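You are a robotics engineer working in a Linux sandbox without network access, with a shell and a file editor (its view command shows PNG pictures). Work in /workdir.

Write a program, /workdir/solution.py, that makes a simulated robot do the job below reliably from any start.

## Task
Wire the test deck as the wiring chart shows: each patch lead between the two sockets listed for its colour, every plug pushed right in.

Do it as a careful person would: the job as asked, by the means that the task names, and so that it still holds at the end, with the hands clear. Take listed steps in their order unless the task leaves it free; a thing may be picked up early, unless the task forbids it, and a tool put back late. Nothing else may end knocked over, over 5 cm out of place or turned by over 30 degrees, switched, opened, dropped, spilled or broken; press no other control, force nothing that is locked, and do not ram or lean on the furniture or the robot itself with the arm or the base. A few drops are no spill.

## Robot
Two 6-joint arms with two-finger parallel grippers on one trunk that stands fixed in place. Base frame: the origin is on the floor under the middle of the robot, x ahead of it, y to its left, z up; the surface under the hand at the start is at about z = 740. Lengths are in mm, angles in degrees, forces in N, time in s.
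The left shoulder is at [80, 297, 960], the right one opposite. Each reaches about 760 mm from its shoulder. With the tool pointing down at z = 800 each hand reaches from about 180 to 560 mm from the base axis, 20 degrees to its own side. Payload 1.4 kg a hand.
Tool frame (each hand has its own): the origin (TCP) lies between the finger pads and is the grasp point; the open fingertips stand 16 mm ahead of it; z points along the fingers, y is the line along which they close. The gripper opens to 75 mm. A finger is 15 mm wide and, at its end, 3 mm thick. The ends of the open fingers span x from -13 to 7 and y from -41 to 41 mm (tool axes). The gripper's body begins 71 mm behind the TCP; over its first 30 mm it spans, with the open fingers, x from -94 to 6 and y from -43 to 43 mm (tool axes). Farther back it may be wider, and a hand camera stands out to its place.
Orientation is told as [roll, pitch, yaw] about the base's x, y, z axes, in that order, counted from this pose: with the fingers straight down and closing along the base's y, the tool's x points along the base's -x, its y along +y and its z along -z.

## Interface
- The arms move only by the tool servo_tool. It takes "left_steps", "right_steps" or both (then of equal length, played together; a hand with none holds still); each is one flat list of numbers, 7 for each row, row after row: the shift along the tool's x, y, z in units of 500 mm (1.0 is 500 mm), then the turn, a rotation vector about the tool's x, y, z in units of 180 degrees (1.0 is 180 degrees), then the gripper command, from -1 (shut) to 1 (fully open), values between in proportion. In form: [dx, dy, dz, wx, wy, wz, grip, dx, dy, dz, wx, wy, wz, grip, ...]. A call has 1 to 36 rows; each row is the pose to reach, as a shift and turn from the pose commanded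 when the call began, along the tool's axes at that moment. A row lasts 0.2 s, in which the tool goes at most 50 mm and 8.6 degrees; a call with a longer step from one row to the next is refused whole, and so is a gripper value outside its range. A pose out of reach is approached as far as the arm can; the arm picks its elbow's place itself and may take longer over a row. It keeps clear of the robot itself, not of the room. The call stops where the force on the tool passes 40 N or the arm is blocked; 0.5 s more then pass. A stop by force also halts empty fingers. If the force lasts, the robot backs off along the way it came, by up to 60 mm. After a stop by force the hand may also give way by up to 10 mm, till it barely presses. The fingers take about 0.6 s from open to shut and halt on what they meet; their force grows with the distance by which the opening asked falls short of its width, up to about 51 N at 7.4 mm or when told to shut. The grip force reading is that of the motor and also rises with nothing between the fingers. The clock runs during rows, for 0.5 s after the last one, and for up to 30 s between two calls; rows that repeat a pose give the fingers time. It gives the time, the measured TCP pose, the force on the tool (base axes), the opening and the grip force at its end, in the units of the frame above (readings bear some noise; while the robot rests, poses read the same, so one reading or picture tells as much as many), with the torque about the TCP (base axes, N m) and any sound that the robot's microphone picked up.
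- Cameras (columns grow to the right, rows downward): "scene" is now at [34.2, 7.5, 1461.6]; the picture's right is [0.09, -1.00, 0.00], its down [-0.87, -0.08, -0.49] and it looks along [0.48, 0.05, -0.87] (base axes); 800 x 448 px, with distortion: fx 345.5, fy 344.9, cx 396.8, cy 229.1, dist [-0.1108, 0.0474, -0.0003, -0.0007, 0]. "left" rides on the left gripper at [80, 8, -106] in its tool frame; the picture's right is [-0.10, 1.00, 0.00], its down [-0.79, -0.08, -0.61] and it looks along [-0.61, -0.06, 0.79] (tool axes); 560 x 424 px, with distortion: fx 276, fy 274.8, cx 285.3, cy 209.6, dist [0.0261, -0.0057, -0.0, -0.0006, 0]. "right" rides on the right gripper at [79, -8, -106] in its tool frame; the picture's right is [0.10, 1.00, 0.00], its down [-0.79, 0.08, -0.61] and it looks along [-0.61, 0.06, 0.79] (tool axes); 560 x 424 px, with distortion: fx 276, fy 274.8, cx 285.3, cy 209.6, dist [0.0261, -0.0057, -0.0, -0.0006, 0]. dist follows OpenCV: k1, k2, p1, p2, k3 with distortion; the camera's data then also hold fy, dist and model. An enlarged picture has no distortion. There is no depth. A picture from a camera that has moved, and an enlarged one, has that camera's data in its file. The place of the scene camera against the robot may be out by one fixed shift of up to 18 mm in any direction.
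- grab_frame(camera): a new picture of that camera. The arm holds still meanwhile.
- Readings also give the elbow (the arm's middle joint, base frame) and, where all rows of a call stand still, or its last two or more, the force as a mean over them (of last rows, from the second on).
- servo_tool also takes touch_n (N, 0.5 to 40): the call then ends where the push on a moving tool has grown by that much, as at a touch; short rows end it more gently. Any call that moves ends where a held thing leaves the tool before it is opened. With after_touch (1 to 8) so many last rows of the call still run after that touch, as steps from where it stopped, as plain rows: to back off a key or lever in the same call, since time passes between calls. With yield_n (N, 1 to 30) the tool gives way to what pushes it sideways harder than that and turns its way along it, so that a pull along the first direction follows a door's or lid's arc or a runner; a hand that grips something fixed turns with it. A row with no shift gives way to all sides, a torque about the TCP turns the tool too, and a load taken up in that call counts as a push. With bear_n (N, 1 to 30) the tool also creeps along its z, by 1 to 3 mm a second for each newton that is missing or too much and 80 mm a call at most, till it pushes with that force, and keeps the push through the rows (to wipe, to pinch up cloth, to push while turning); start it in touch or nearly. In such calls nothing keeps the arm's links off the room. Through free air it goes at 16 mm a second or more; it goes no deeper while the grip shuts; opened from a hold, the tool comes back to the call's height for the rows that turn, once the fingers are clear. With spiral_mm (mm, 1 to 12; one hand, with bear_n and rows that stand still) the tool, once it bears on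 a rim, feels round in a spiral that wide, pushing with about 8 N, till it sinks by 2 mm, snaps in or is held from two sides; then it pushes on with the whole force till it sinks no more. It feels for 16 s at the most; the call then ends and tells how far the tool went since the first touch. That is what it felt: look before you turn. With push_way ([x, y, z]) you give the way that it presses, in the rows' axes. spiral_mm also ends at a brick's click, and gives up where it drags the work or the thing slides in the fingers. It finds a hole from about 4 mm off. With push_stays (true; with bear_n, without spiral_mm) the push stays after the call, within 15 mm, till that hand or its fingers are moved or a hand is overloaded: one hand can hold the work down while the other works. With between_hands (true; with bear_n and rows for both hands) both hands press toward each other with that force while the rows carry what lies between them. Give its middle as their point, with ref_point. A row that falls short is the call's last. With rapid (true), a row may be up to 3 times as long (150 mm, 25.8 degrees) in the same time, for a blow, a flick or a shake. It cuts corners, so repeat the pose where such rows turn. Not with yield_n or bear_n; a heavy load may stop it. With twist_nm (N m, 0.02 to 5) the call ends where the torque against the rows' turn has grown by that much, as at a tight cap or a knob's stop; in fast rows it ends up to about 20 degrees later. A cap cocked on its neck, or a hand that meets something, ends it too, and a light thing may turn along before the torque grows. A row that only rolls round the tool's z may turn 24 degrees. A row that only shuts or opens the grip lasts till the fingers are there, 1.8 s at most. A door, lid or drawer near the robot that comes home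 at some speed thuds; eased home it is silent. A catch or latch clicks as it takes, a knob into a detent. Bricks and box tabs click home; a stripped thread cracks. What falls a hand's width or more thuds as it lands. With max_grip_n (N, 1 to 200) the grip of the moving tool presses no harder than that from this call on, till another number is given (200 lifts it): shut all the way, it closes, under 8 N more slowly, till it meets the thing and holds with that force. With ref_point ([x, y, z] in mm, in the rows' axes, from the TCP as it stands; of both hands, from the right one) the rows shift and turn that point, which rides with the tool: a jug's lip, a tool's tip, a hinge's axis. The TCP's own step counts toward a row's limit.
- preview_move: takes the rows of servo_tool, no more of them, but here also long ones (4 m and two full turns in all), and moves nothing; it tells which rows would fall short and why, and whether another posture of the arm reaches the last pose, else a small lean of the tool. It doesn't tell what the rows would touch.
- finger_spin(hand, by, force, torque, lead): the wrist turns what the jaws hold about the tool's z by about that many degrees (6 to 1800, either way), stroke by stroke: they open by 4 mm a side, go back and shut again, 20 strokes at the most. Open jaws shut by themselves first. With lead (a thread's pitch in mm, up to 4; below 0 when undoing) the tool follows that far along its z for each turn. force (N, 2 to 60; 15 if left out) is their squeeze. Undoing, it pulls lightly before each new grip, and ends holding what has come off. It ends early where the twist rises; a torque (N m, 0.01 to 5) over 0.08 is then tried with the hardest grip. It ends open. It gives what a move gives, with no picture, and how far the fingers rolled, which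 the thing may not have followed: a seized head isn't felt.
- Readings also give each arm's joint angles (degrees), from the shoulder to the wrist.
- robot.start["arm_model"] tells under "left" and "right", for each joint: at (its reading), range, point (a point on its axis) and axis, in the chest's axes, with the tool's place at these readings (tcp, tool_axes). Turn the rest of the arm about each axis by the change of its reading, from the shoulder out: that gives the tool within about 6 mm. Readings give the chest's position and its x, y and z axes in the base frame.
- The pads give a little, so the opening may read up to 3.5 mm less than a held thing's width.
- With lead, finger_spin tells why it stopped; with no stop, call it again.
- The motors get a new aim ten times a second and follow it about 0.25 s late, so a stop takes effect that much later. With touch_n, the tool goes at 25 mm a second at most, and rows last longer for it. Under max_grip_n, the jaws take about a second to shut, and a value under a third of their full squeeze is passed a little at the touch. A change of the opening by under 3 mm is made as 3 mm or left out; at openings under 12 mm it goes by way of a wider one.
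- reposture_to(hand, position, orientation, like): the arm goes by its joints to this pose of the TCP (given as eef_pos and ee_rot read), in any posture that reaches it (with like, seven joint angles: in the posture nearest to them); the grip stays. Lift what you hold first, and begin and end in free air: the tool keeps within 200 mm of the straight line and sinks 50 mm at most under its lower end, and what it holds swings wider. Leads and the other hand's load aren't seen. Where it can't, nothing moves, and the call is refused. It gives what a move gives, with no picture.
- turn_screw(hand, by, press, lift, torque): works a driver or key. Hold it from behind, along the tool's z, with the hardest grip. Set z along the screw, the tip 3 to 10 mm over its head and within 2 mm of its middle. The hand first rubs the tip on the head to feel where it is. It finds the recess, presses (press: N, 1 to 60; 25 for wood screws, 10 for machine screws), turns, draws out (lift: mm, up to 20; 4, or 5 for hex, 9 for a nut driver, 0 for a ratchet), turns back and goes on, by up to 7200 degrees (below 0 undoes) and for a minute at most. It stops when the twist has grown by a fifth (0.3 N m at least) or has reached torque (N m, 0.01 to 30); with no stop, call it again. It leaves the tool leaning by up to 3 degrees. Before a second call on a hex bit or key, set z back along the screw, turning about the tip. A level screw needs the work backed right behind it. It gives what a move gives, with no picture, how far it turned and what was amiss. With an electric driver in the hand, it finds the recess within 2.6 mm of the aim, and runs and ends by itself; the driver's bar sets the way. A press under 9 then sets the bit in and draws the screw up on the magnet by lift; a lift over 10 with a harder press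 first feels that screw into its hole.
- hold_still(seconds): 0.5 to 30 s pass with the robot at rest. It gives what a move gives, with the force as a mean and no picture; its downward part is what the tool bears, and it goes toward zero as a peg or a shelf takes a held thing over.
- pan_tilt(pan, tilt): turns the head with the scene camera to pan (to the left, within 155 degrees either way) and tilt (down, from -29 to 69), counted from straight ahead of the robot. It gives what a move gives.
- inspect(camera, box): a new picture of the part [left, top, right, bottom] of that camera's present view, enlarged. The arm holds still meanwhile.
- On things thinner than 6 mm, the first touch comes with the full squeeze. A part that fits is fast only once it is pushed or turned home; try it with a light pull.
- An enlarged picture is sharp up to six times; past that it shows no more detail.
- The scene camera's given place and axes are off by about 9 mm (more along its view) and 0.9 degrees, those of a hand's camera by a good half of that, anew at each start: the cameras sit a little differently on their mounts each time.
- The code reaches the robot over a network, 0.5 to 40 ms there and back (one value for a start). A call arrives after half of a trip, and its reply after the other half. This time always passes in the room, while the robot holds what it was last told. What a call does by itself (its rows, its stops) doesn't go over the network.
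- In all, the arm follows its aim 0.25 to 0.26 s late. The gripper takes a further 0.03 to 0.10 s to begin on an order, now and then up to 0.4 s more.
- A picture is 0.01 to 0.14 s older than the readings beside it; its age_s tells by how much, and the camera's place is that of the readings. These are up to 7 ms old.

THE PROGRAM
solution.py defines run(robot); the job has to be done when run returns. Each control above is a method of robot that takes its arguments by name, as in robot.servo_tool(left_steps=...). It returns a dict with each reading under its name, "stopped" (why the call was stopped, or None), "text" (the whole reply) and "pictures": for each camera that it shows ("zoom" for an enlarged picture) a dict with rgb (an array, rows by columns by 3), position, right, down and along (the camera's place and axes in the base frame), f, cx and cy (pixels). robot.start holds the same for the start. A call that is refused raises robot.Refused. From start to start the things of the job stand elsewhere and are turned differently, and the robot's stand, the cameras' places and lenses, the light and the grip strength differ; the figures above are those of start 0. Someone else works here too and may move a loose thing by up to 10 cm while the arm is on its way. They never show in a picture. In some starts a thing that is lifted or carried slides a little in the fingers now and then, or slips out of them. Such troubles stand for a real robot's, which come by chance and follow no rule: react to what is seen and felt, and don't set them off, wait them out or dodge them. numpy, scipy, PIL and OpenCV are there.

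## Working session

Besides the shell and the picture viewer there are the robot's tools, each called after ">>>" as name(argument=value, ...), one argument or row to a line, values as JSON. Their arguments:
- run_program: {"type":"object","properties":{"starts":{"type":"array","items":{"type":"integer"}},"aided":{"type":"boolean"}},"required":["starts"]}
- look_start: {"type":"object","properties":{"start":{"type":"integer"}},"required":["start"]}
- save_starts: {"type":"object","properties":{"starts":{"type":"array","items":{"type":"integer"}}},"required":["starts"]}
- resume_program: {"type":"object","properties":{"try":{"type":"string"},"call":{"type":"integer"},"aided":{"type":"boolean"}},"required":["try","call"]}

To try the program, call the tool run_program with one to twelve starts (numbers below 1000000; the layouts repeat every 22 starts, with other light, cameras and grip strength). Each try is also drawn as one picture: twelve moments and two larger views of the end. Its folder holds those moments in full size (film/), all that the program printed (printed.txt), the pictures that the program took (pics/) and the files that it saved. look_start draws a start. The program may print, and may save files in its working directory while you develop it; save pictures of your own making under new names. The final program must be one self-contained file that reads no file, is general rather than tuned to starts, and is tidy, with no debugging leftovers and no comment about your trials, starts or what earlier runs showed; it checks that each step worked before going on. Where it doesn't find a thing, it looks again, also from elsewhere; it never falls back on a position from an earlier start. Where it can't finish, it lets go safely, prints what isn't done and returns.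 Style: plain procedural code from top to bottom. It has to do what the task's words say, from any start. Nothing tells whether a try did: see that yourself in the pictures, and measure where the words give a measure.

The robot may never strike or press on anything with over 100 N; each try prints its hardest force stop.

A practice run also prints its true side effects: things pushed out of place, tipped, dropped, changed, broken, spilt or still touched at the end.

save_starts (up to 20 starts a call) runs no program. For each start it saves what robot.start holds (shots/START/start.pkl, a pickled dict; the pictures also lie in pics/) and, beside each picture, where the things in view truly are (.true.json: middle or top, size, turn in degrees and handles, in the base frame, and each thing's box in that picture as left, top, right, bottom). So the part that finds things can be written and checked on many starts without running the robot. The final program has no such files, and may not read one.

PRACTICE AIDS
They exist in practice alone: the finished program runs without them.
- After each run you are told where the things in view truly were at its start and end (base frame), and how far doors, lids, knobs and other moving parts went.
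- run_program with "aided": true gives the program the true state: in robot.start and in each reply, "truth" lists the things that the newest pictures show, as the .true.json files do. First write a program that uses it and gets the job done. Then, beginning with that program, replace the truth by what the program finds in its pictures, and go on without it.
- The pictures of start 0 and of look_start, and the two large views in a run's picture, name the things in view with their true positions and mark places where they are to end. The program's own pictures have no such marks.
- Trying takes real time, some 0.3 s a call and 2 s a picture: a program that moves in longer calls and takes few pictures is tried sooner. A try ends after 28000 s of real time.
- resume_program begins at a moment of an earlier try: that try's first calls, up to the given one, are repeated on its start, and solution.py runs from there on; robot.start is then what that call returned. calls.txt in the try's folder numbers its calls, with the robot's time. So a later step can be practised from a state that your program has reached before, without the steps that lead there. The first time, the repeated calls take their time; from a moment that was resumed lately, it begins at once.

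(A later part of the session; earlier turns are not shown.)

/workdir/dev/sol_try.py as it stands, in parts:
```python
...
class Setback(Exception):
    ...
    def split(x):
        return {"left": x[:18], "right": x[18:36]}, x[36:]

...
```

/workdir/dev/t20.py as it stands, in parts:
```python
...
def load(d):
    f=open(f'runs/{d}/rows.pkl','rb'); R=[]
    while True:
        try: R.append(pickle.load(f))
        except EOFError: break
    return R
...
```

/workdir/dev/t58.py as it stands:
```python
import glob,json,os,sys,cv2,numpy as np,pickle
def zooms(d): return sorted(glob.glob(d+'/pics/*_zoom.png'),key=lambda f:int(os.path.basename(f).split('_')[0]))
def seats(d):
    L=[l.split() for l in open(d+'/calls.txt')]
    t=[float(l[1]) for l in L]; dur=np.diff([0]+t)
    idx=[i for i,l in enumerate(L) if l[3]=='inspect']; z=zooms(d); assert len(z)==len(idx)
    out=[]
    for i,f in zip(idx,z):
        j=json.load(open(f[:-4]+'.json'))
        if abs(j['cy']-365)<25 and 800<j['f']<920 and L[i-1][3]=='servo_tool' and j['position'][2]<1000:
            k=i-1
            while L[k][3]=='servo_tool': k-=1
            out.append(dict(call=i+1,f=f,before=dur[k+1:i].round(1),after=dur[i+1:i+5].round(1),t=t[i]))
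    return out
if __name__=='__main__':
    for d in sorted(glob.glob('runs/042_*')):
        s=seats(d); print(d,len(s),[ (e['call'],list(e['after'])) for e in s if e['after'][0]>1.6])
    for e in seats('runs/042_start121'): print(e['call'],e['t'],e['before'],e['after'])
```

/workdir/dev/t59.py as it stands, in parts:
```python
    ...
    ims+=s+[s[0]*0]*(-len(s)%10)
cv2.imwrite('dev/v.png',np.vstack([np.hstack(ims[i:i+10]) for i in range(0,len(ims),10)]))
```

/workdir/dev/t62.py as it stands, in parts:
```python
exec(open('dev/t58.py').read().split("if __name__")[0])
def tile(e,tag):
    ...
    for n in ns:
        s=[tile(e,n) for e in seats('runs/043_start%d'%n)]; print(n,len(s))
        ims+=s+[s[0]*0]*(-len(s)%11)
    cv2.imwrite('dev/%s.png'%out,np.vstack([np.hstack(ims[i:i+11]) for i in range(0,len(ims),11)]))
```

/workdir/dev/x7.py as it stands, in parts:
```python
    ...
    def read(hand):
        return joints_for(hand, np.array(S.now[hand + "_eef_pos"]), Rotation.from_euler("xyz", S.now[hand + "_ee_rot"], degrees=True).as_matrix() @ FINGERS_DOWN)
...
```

View /workdir/dev/v1.png

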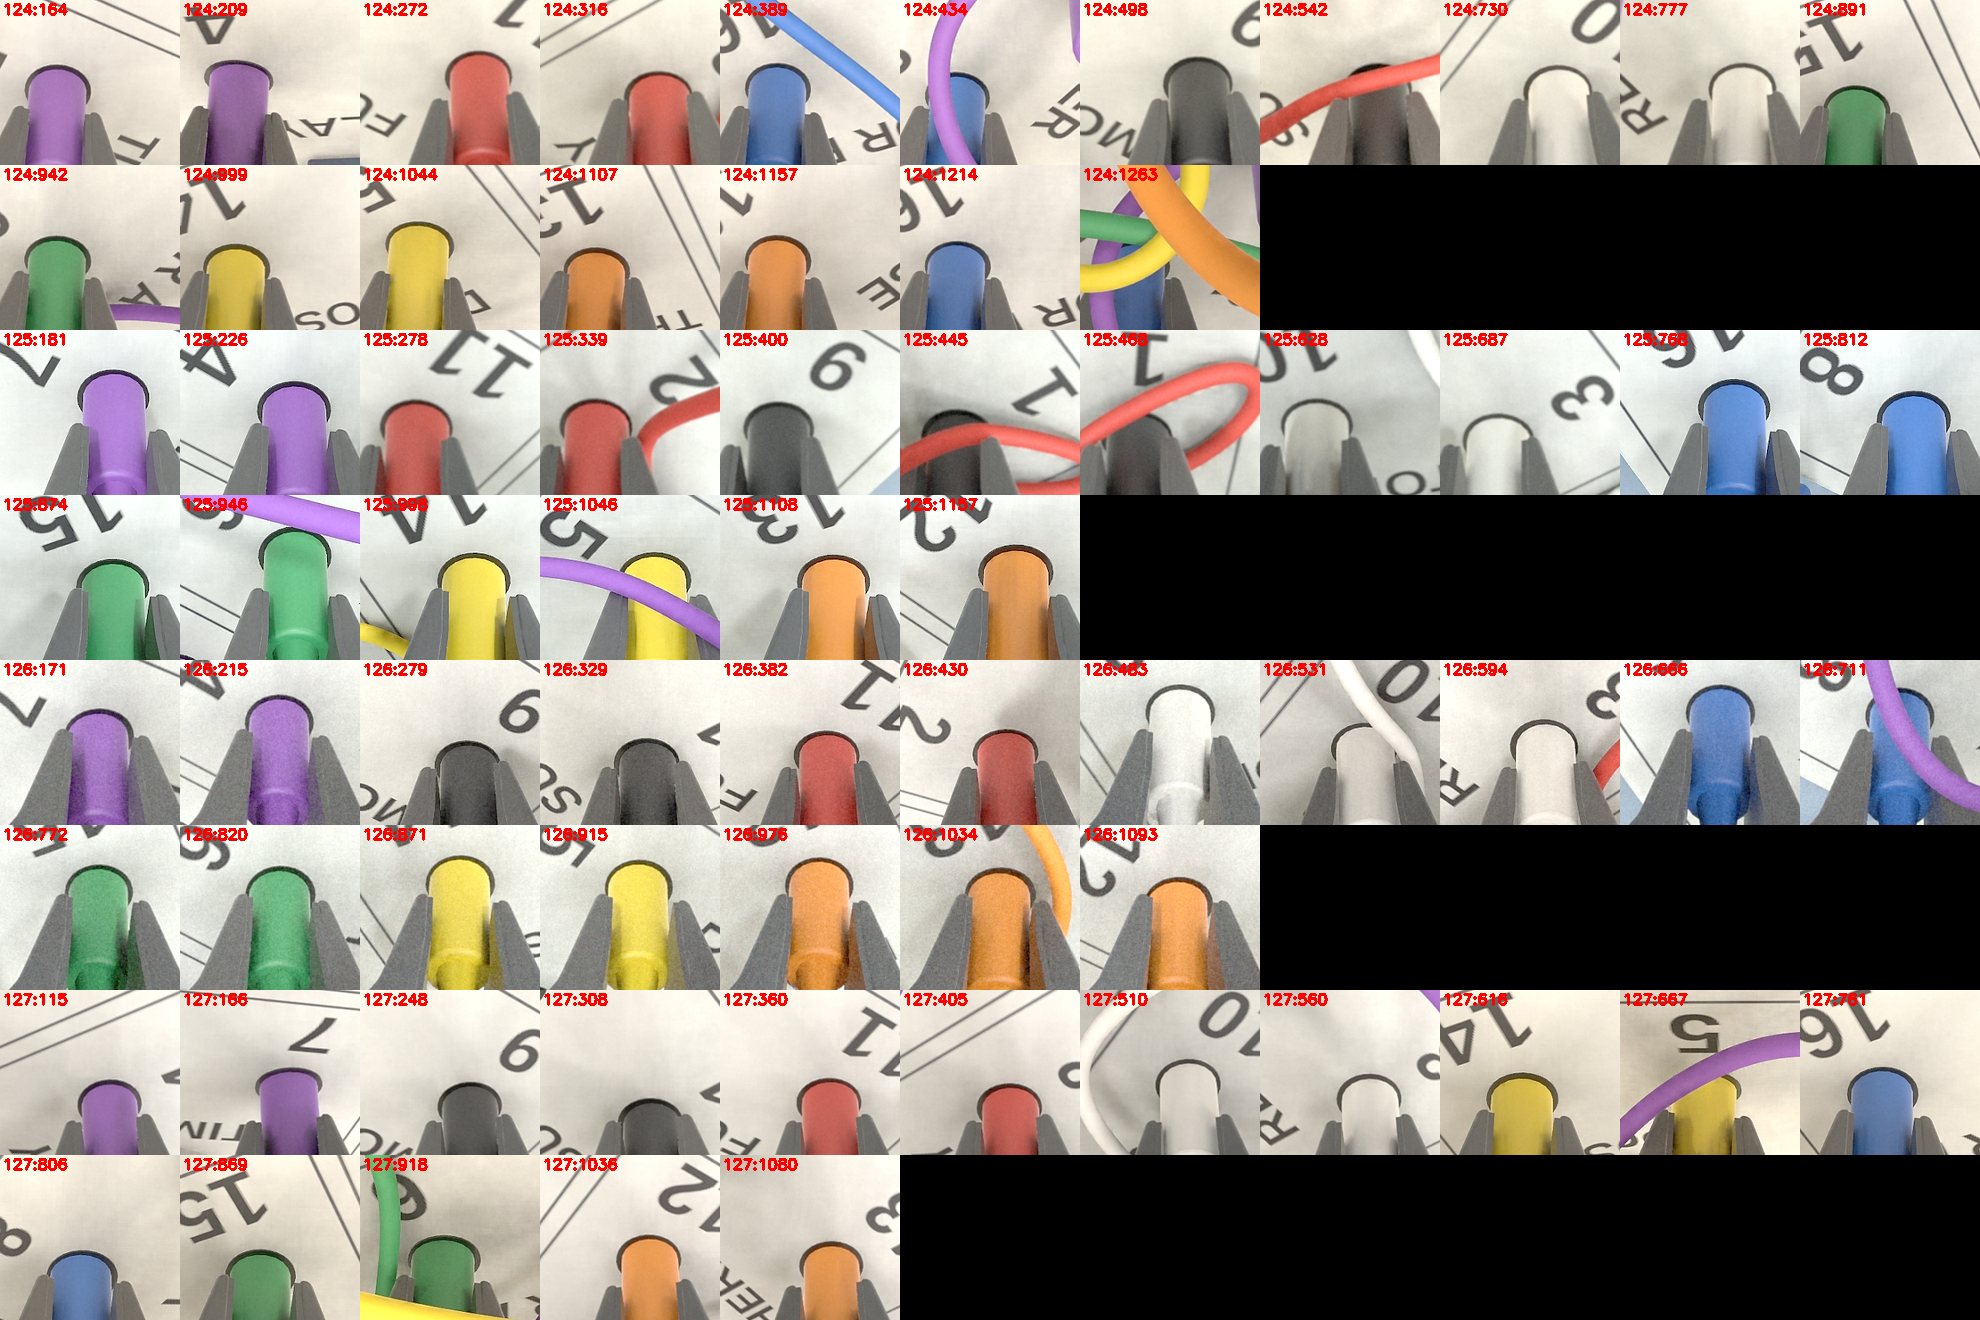

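View /workdir/dev/v2.png

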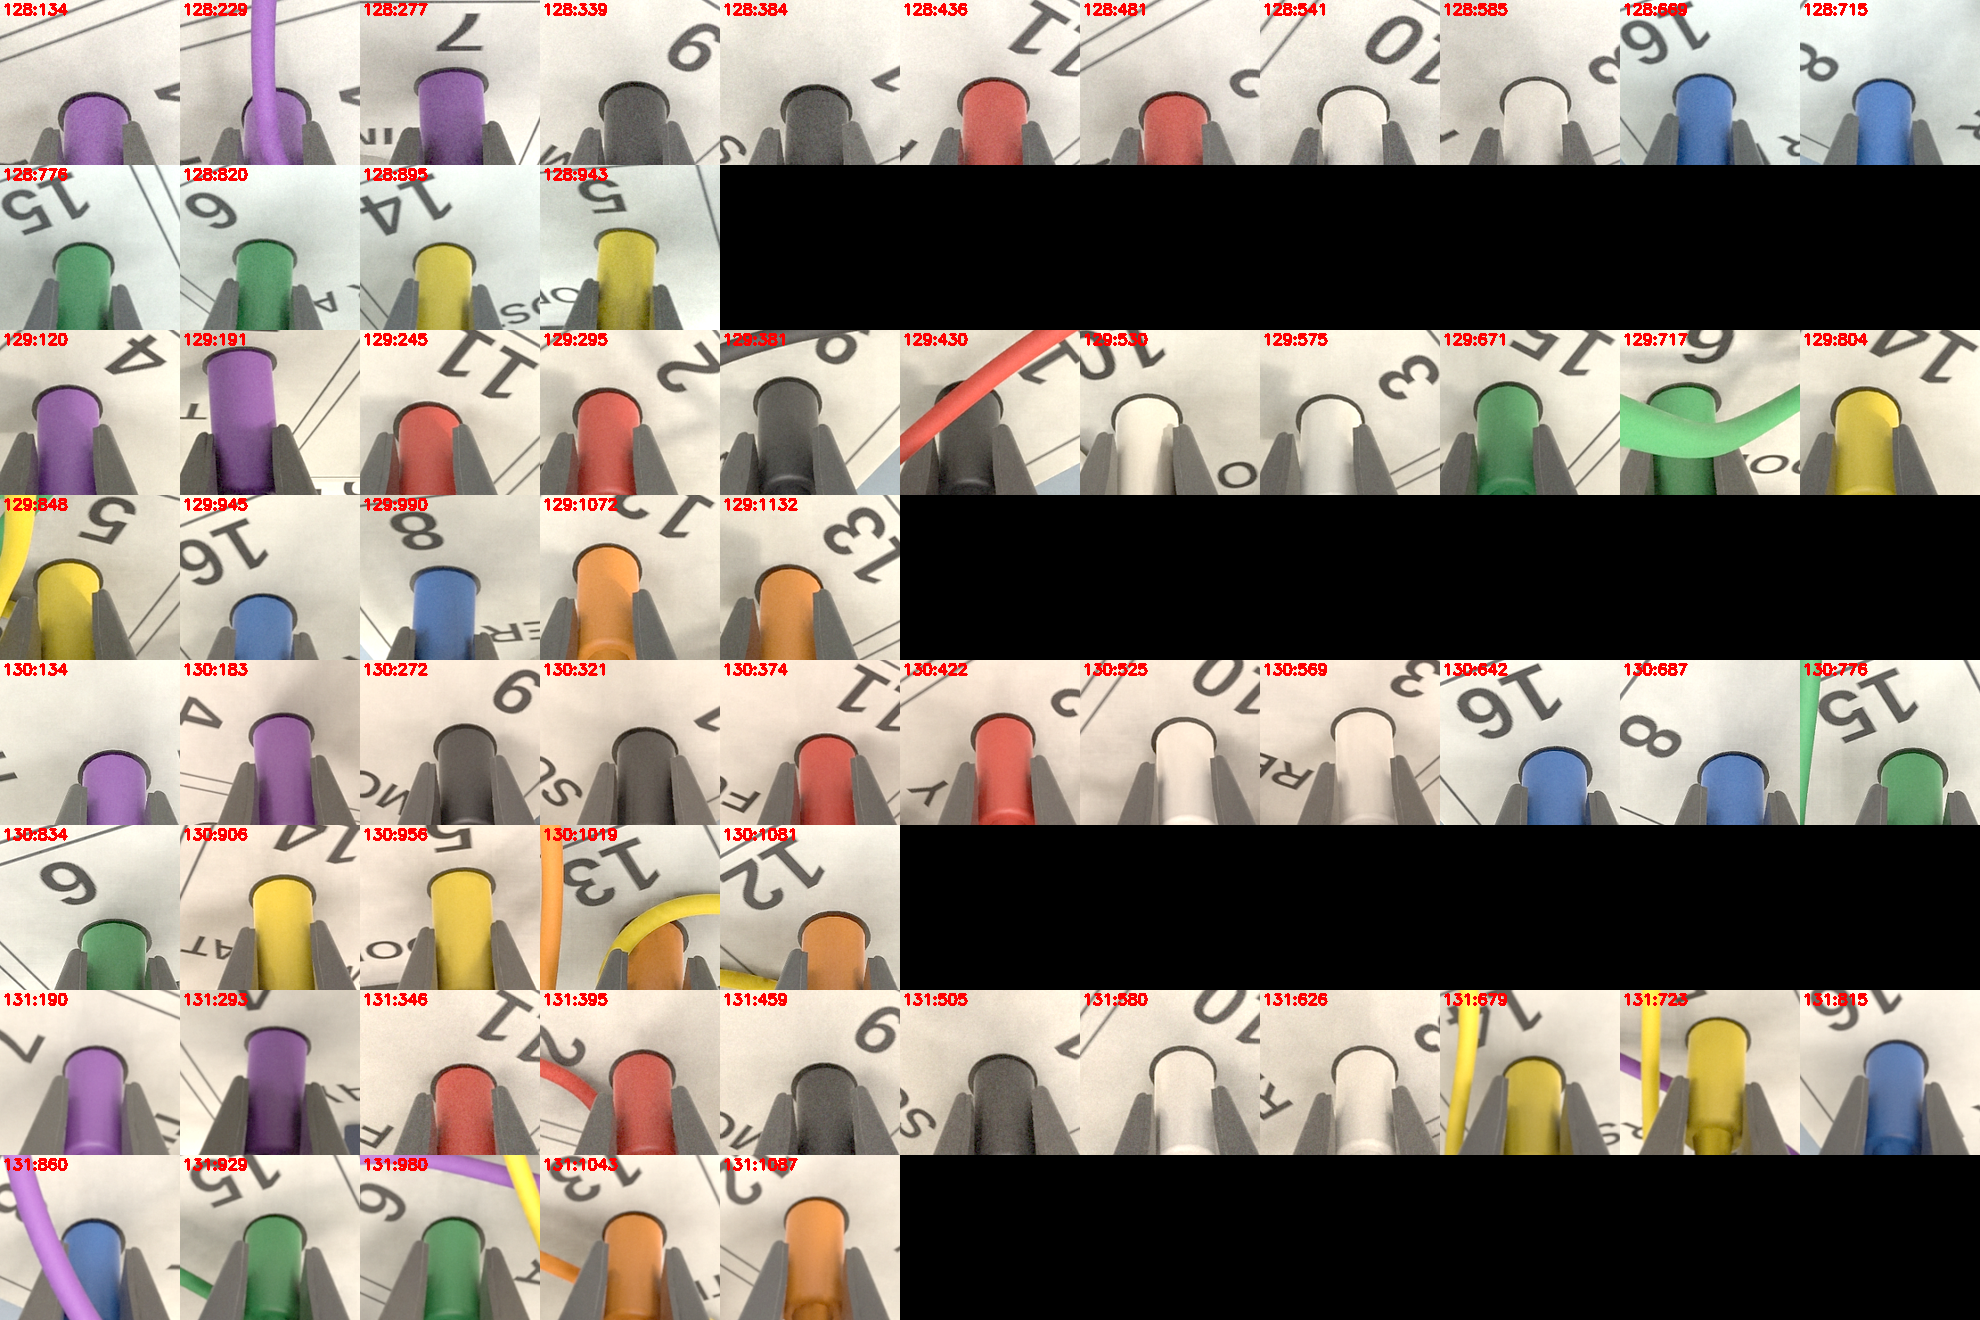

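View /workdir/dev/v3.png

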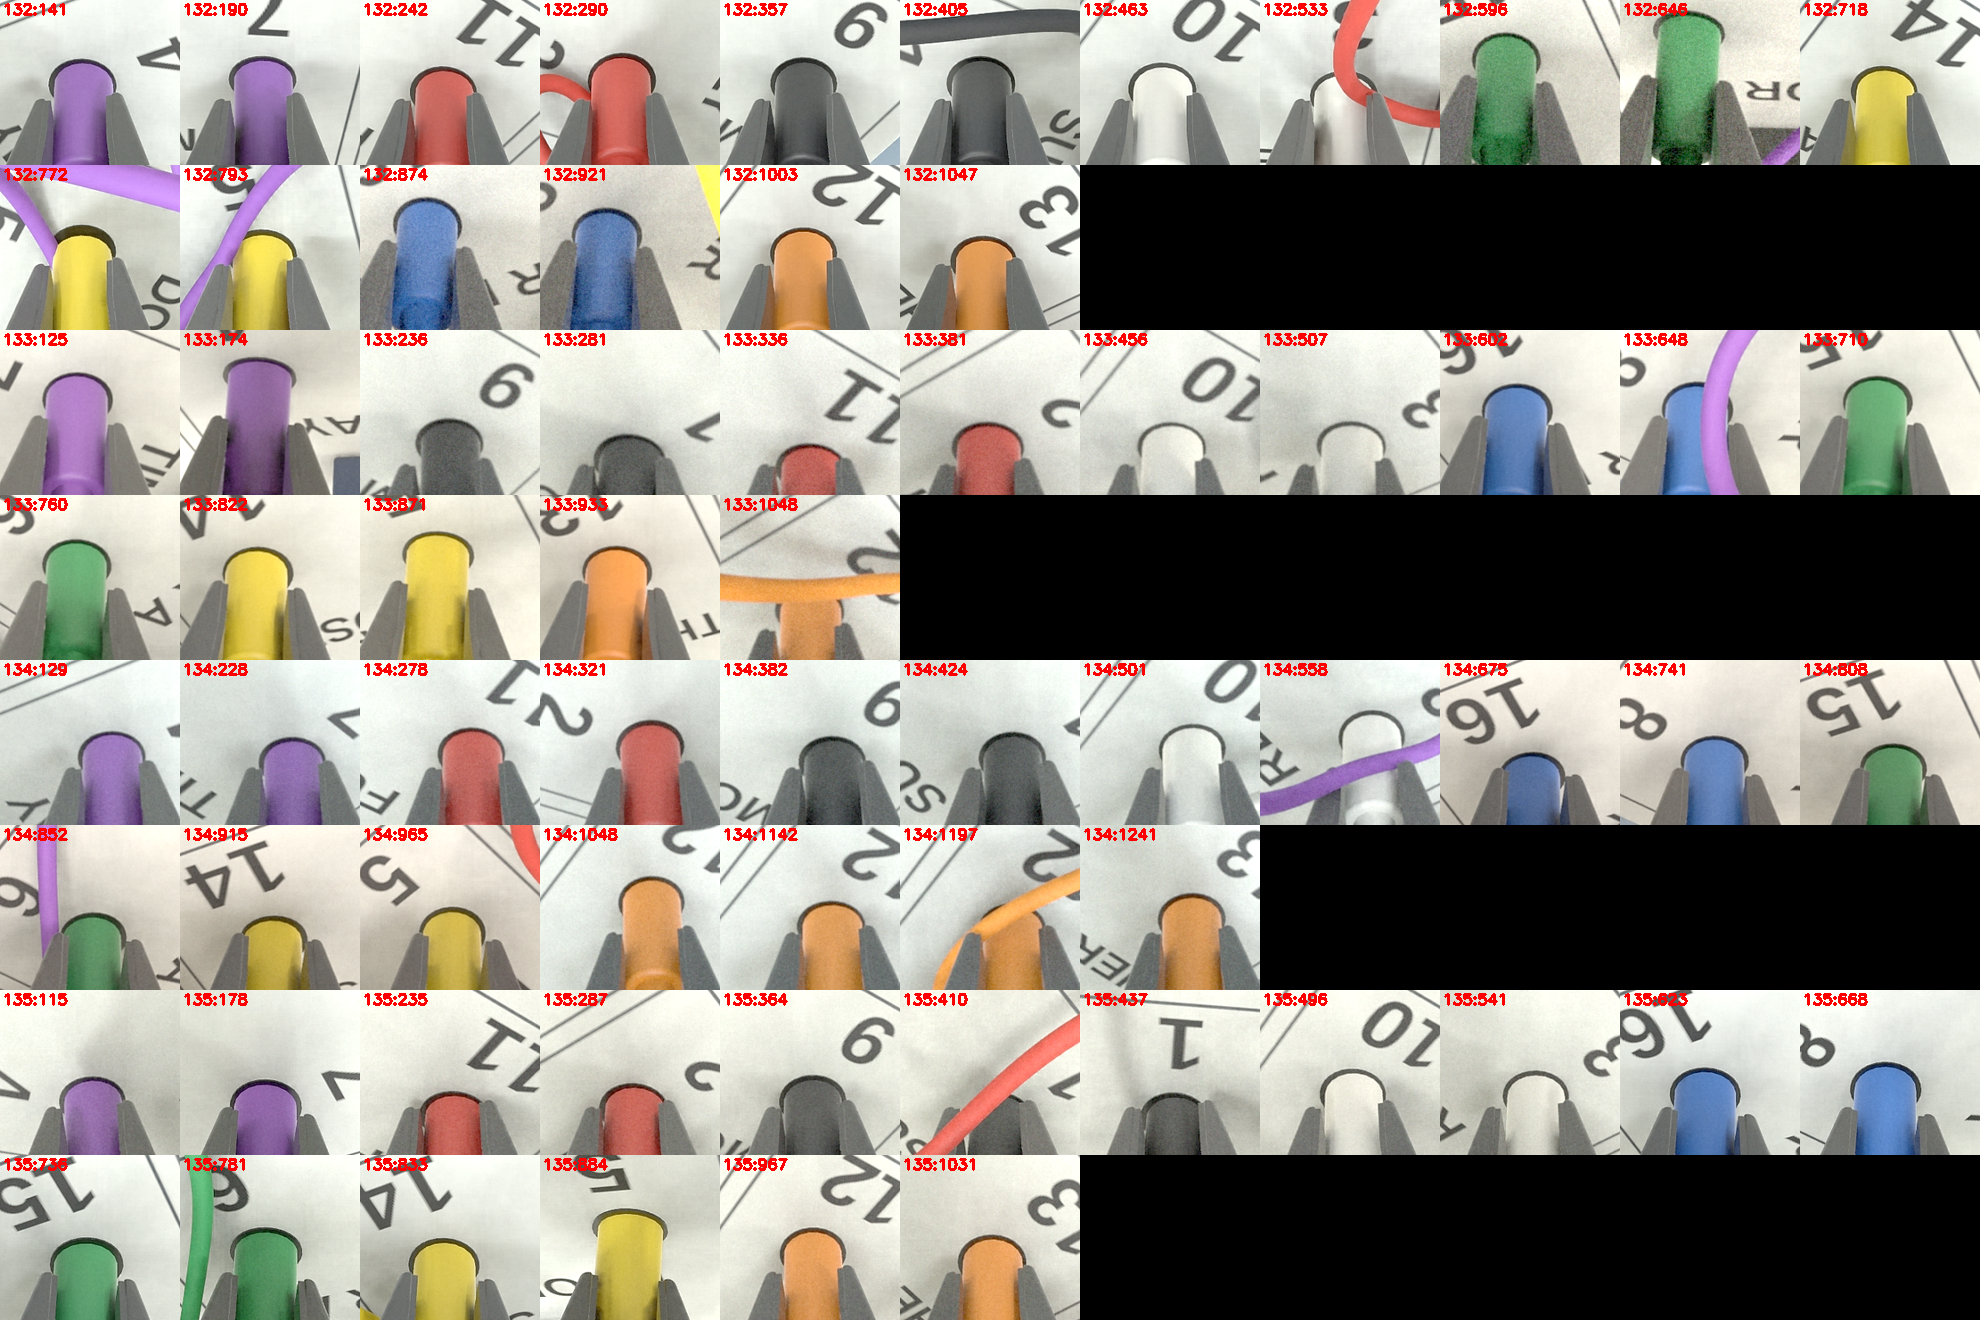

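```bash
cd /workdir; python3 - <<'E'
exec(open('dev/t58.py').read().split("if __name__")[0])
for out,ns in (('v1',[124,125,126,127,129,130]),('v2',[131,132,133,134,135,128])):
    ims=[]
    for n in ns:
        z=zooms('runs/043_start%d'%n)
        f=z[-1]
        if n==128: f=[f for f in z if abs(json.load(open(f[:-4]+'.json'))['f']-json.load(open(z[-1][:-4]+'.json'))['f'])<1][-1]
        im=cv2.imread(f).astype(float); im=(255*(im/np.percentile(im,99)).clip(0,1)**0.8).astype(np.uint8)
        im=cv2.resize(im,(990,int(990*im.shape[0]/im.shape[1])),interpolation=cv2.INTER_CUBIC)[:560]
        im=np.vstack([im,np.zeros((560-len(im),990,3),np.uint8)])
        cv2.putText(im,str(n),(4,26),0,1,(0,0,255),2); ims.append(im)
    cv2.imwrite('dev/%s.png'%out,np.vstack([np.hstack(ims[i:i+2]) for i in (0,2,4)]))
E
```

```text
(no output)
```

View /workdir/dev/v1.png

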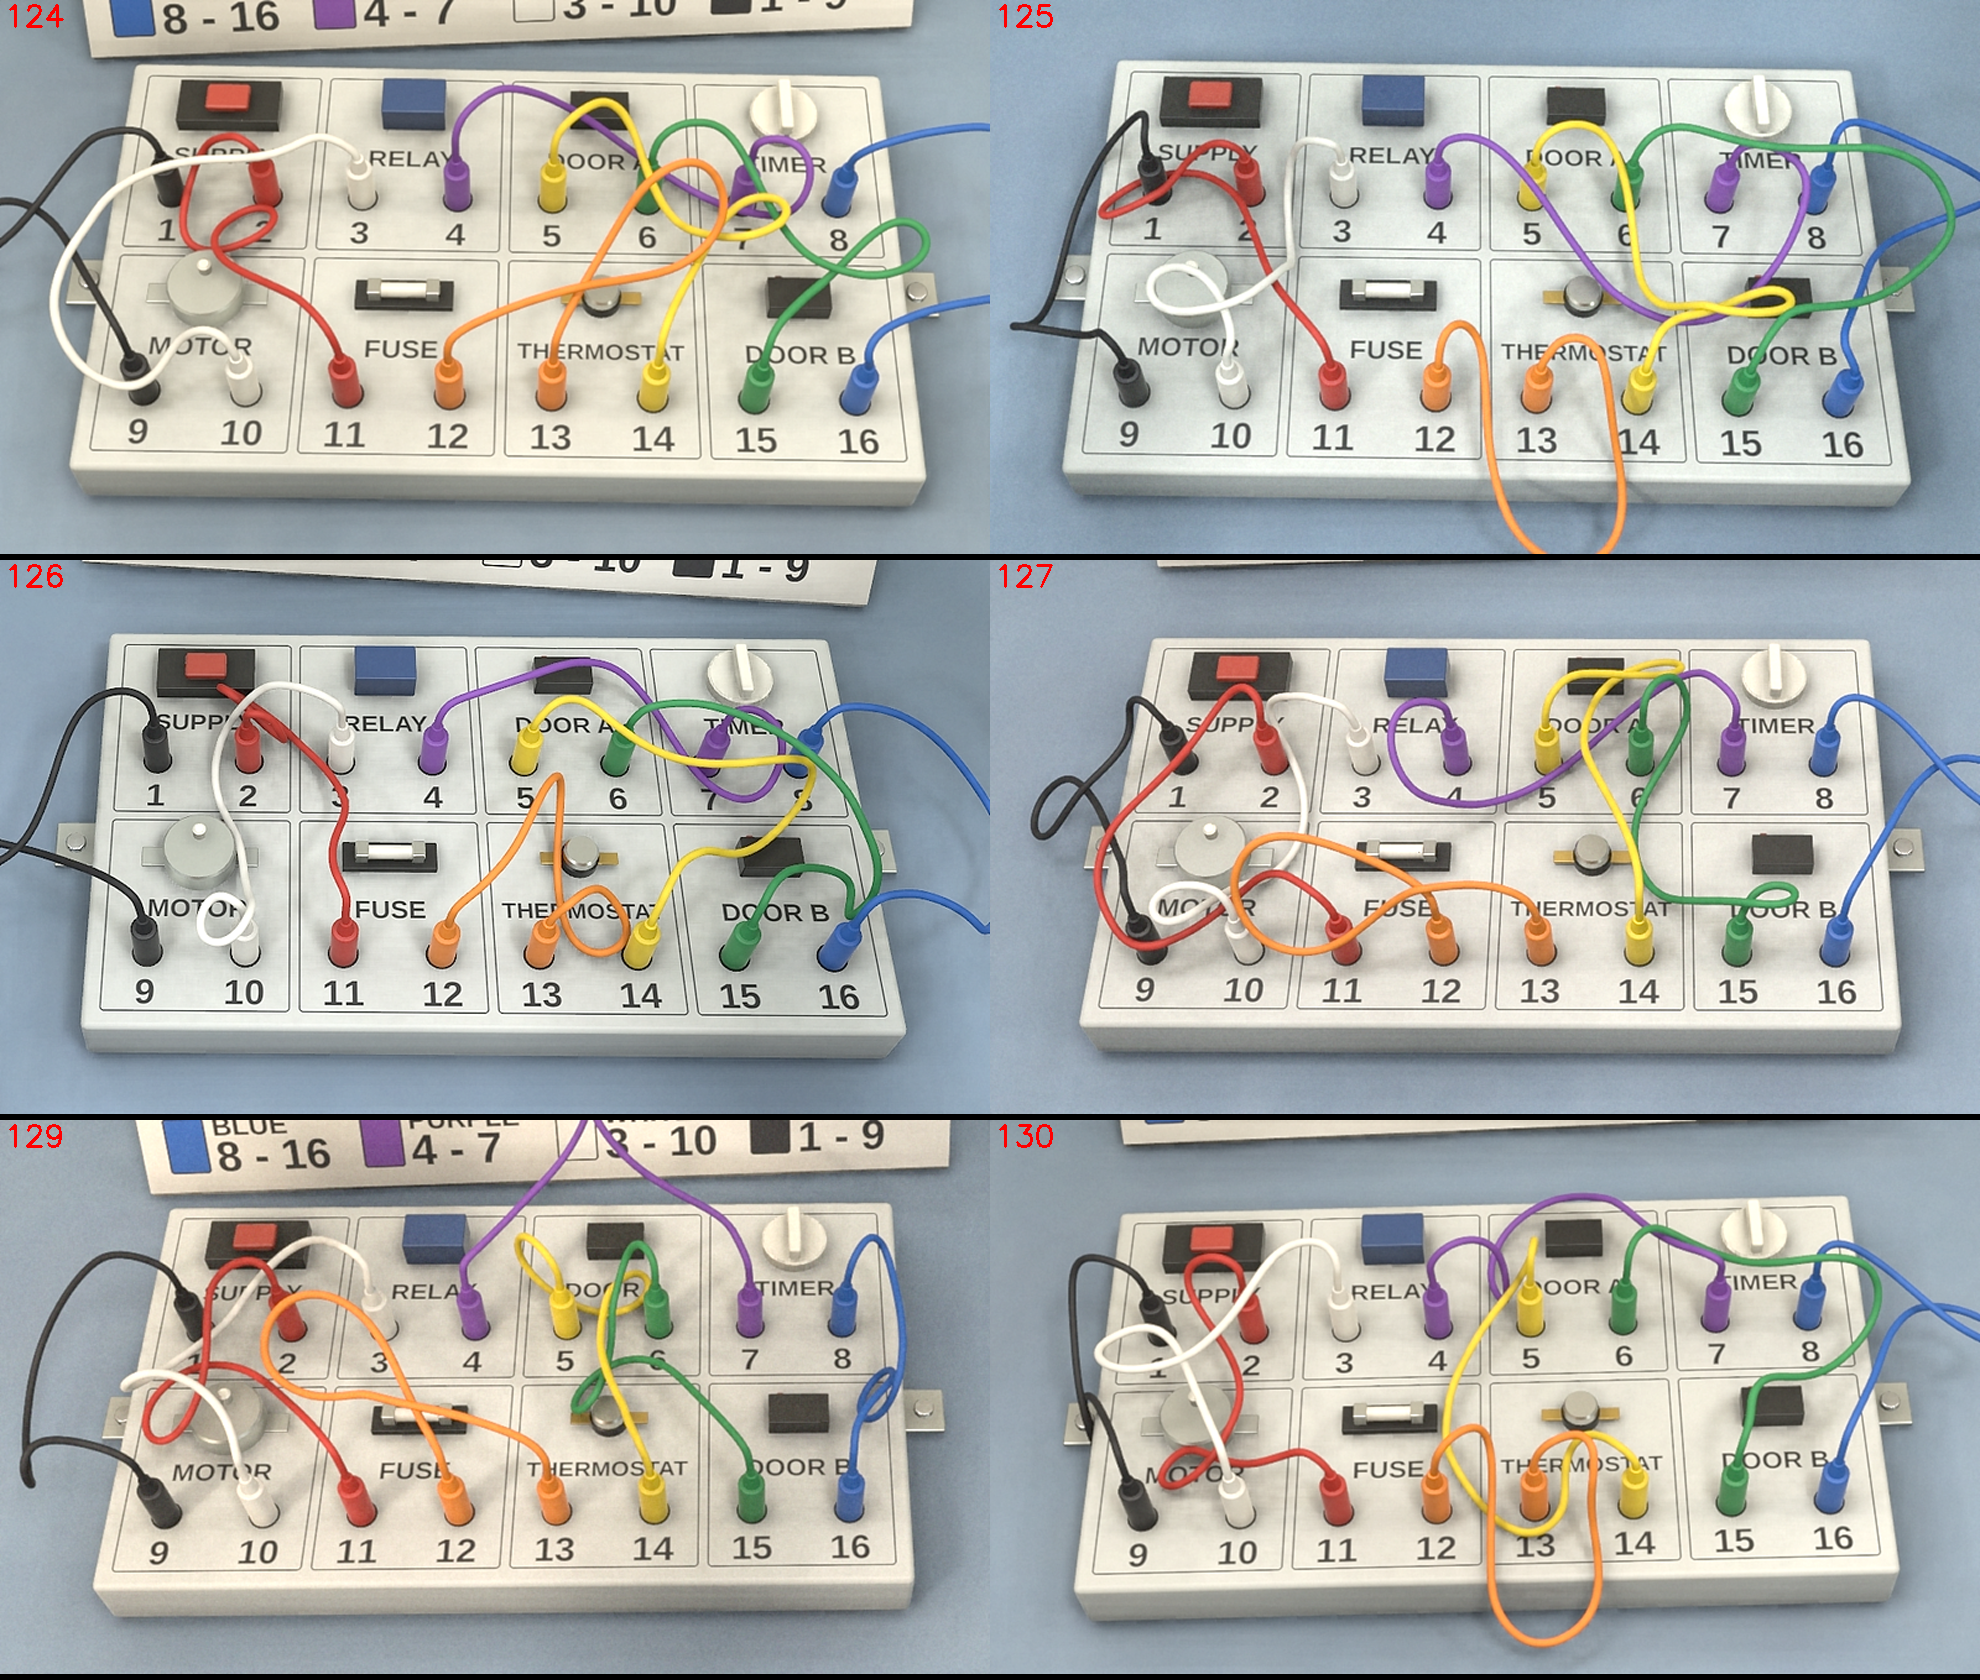

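View /workdir/dev/v2.png

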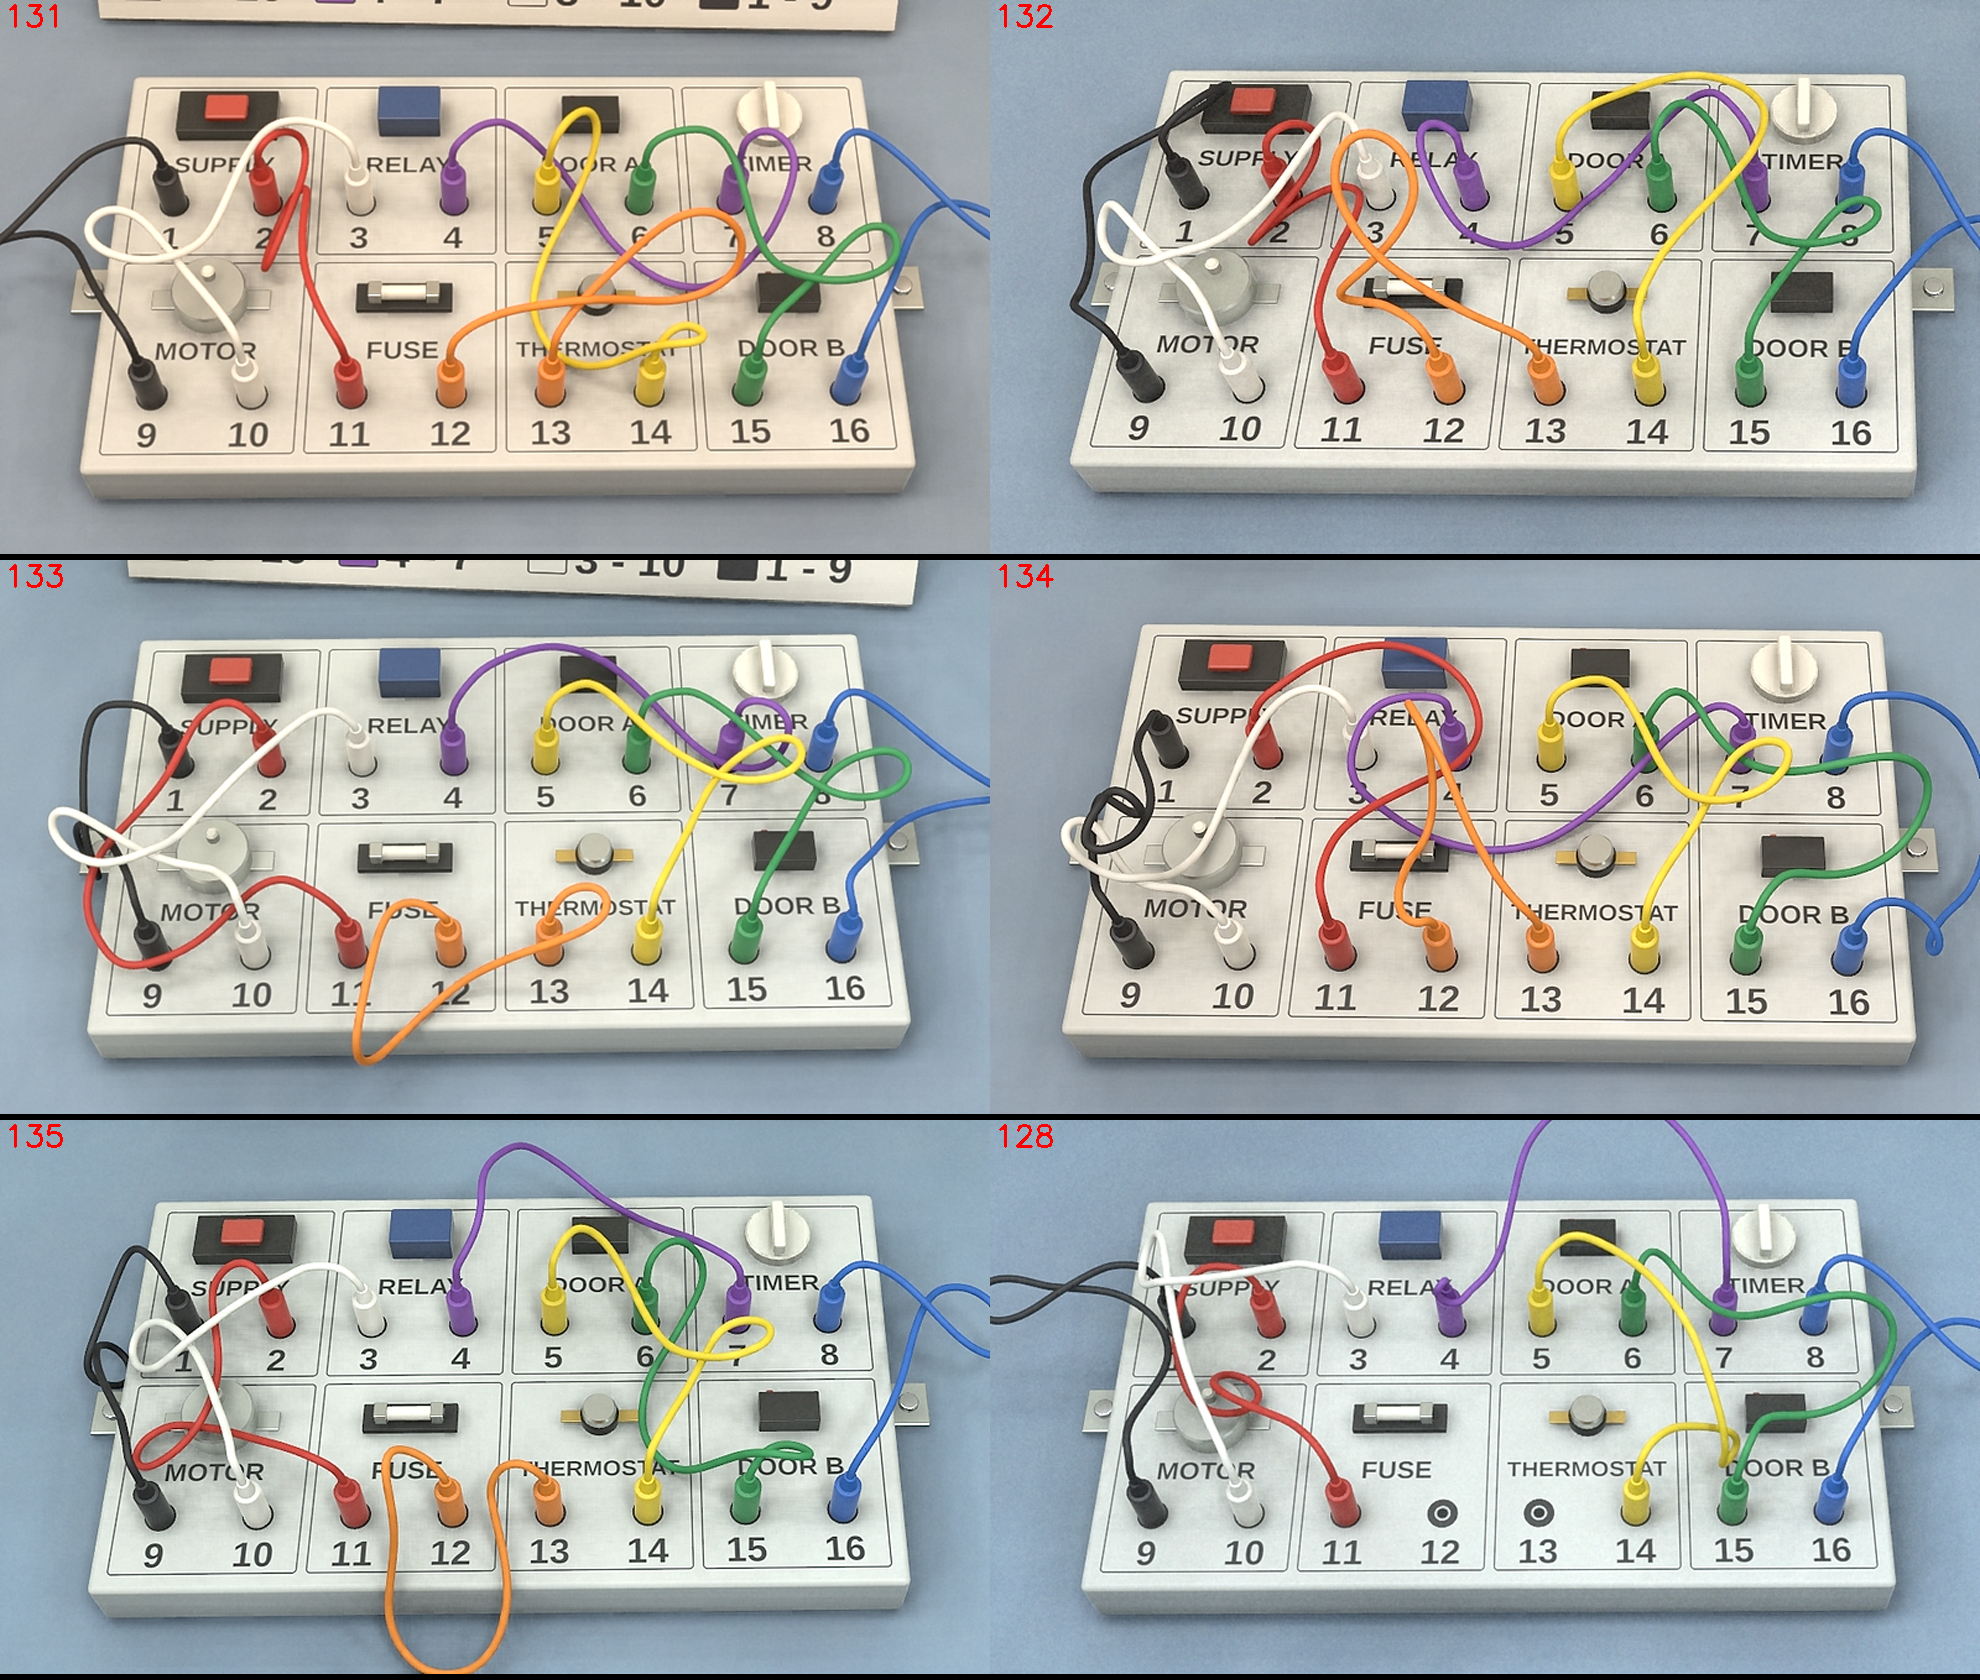

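```bash
cd /workdir; python3 - <<'E'
exec(open('dev/t58.py').read().split("if __name__")[0])
def bycall(d):
    L=[l.split() for l in open(d+'/calls.txt')]
    return L,dict(zip([i+1 for i,l in enumerate(L) if l[3]=='inspect'],zooms(d)))
d='runs/043_start128'; L,b=bycall(d)
t=[float(l[1]) for l in L]; dur=np.diff([0]+t)
print(' '.join('%d:%s'%(i+1,'%.1f'%dur[i] if L[i][3]=='servo_tool' else L[i][3][0]) for i in range(943,1010)))
ims=[]
def add(f,tag):
    im=cv2.imread(f).astype(float); im=(255*(im/np.percentile(im,99)).clip(0,1)**0.8).astype(np.uint8)
    im=cv2.resize(im,(390,240)); cv2.putText(im,tag,(4,18),0,.6,(0,0,255),2); ims.append(im)
for c in [c for c in b if 947<c<1000][:25]: add(b[c],'128:%d'%c)
d='runs/043_start124'; L,b=bycall(d)
for c in [next(c for c in b if c>s) for s in (434,542,777,942,1157)]: add(b[c],'124:%d'%c)
ims+=[ims[0]*0]*(-len(ims)%5)
cv2.imwrite('dev/v.png',np.vstack([np.hstack(ims[i:i+5]) for i in range(0,len(ims),5)]))
E
```

```text
944:1.4 945:2.2 946:3.3 947:i 948:1.0 949:i 950:i 951:i 952:0.9 953:i 954:i 955:i 956:2.8 957:i 958:i 959:i 960:i 961:i 962:i 963:i 964:i 965:i 966:6.2 967:i 968:1.5 969:i 970:1.2 971:2.5 972:2.3 973:1.3 974:1.2 975:1.7 976:7.8 977:2.9 978:4.6 979:4.7 980:1.3 981:2.6 982:3.2 983:i 984:i 985:i 986:2.7 987:i 988:i 989:i 990:i 991:i 992:i 993:i 994:i 995:i 996:4.7 997:i 998:2.3 999:i 1000:1.8 1001:i 1002:1.4 1003:4.6 1004:i 1005:2.6 1006:i 1007:1.7 1008:i 1009:1.3 1010:3.8
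```

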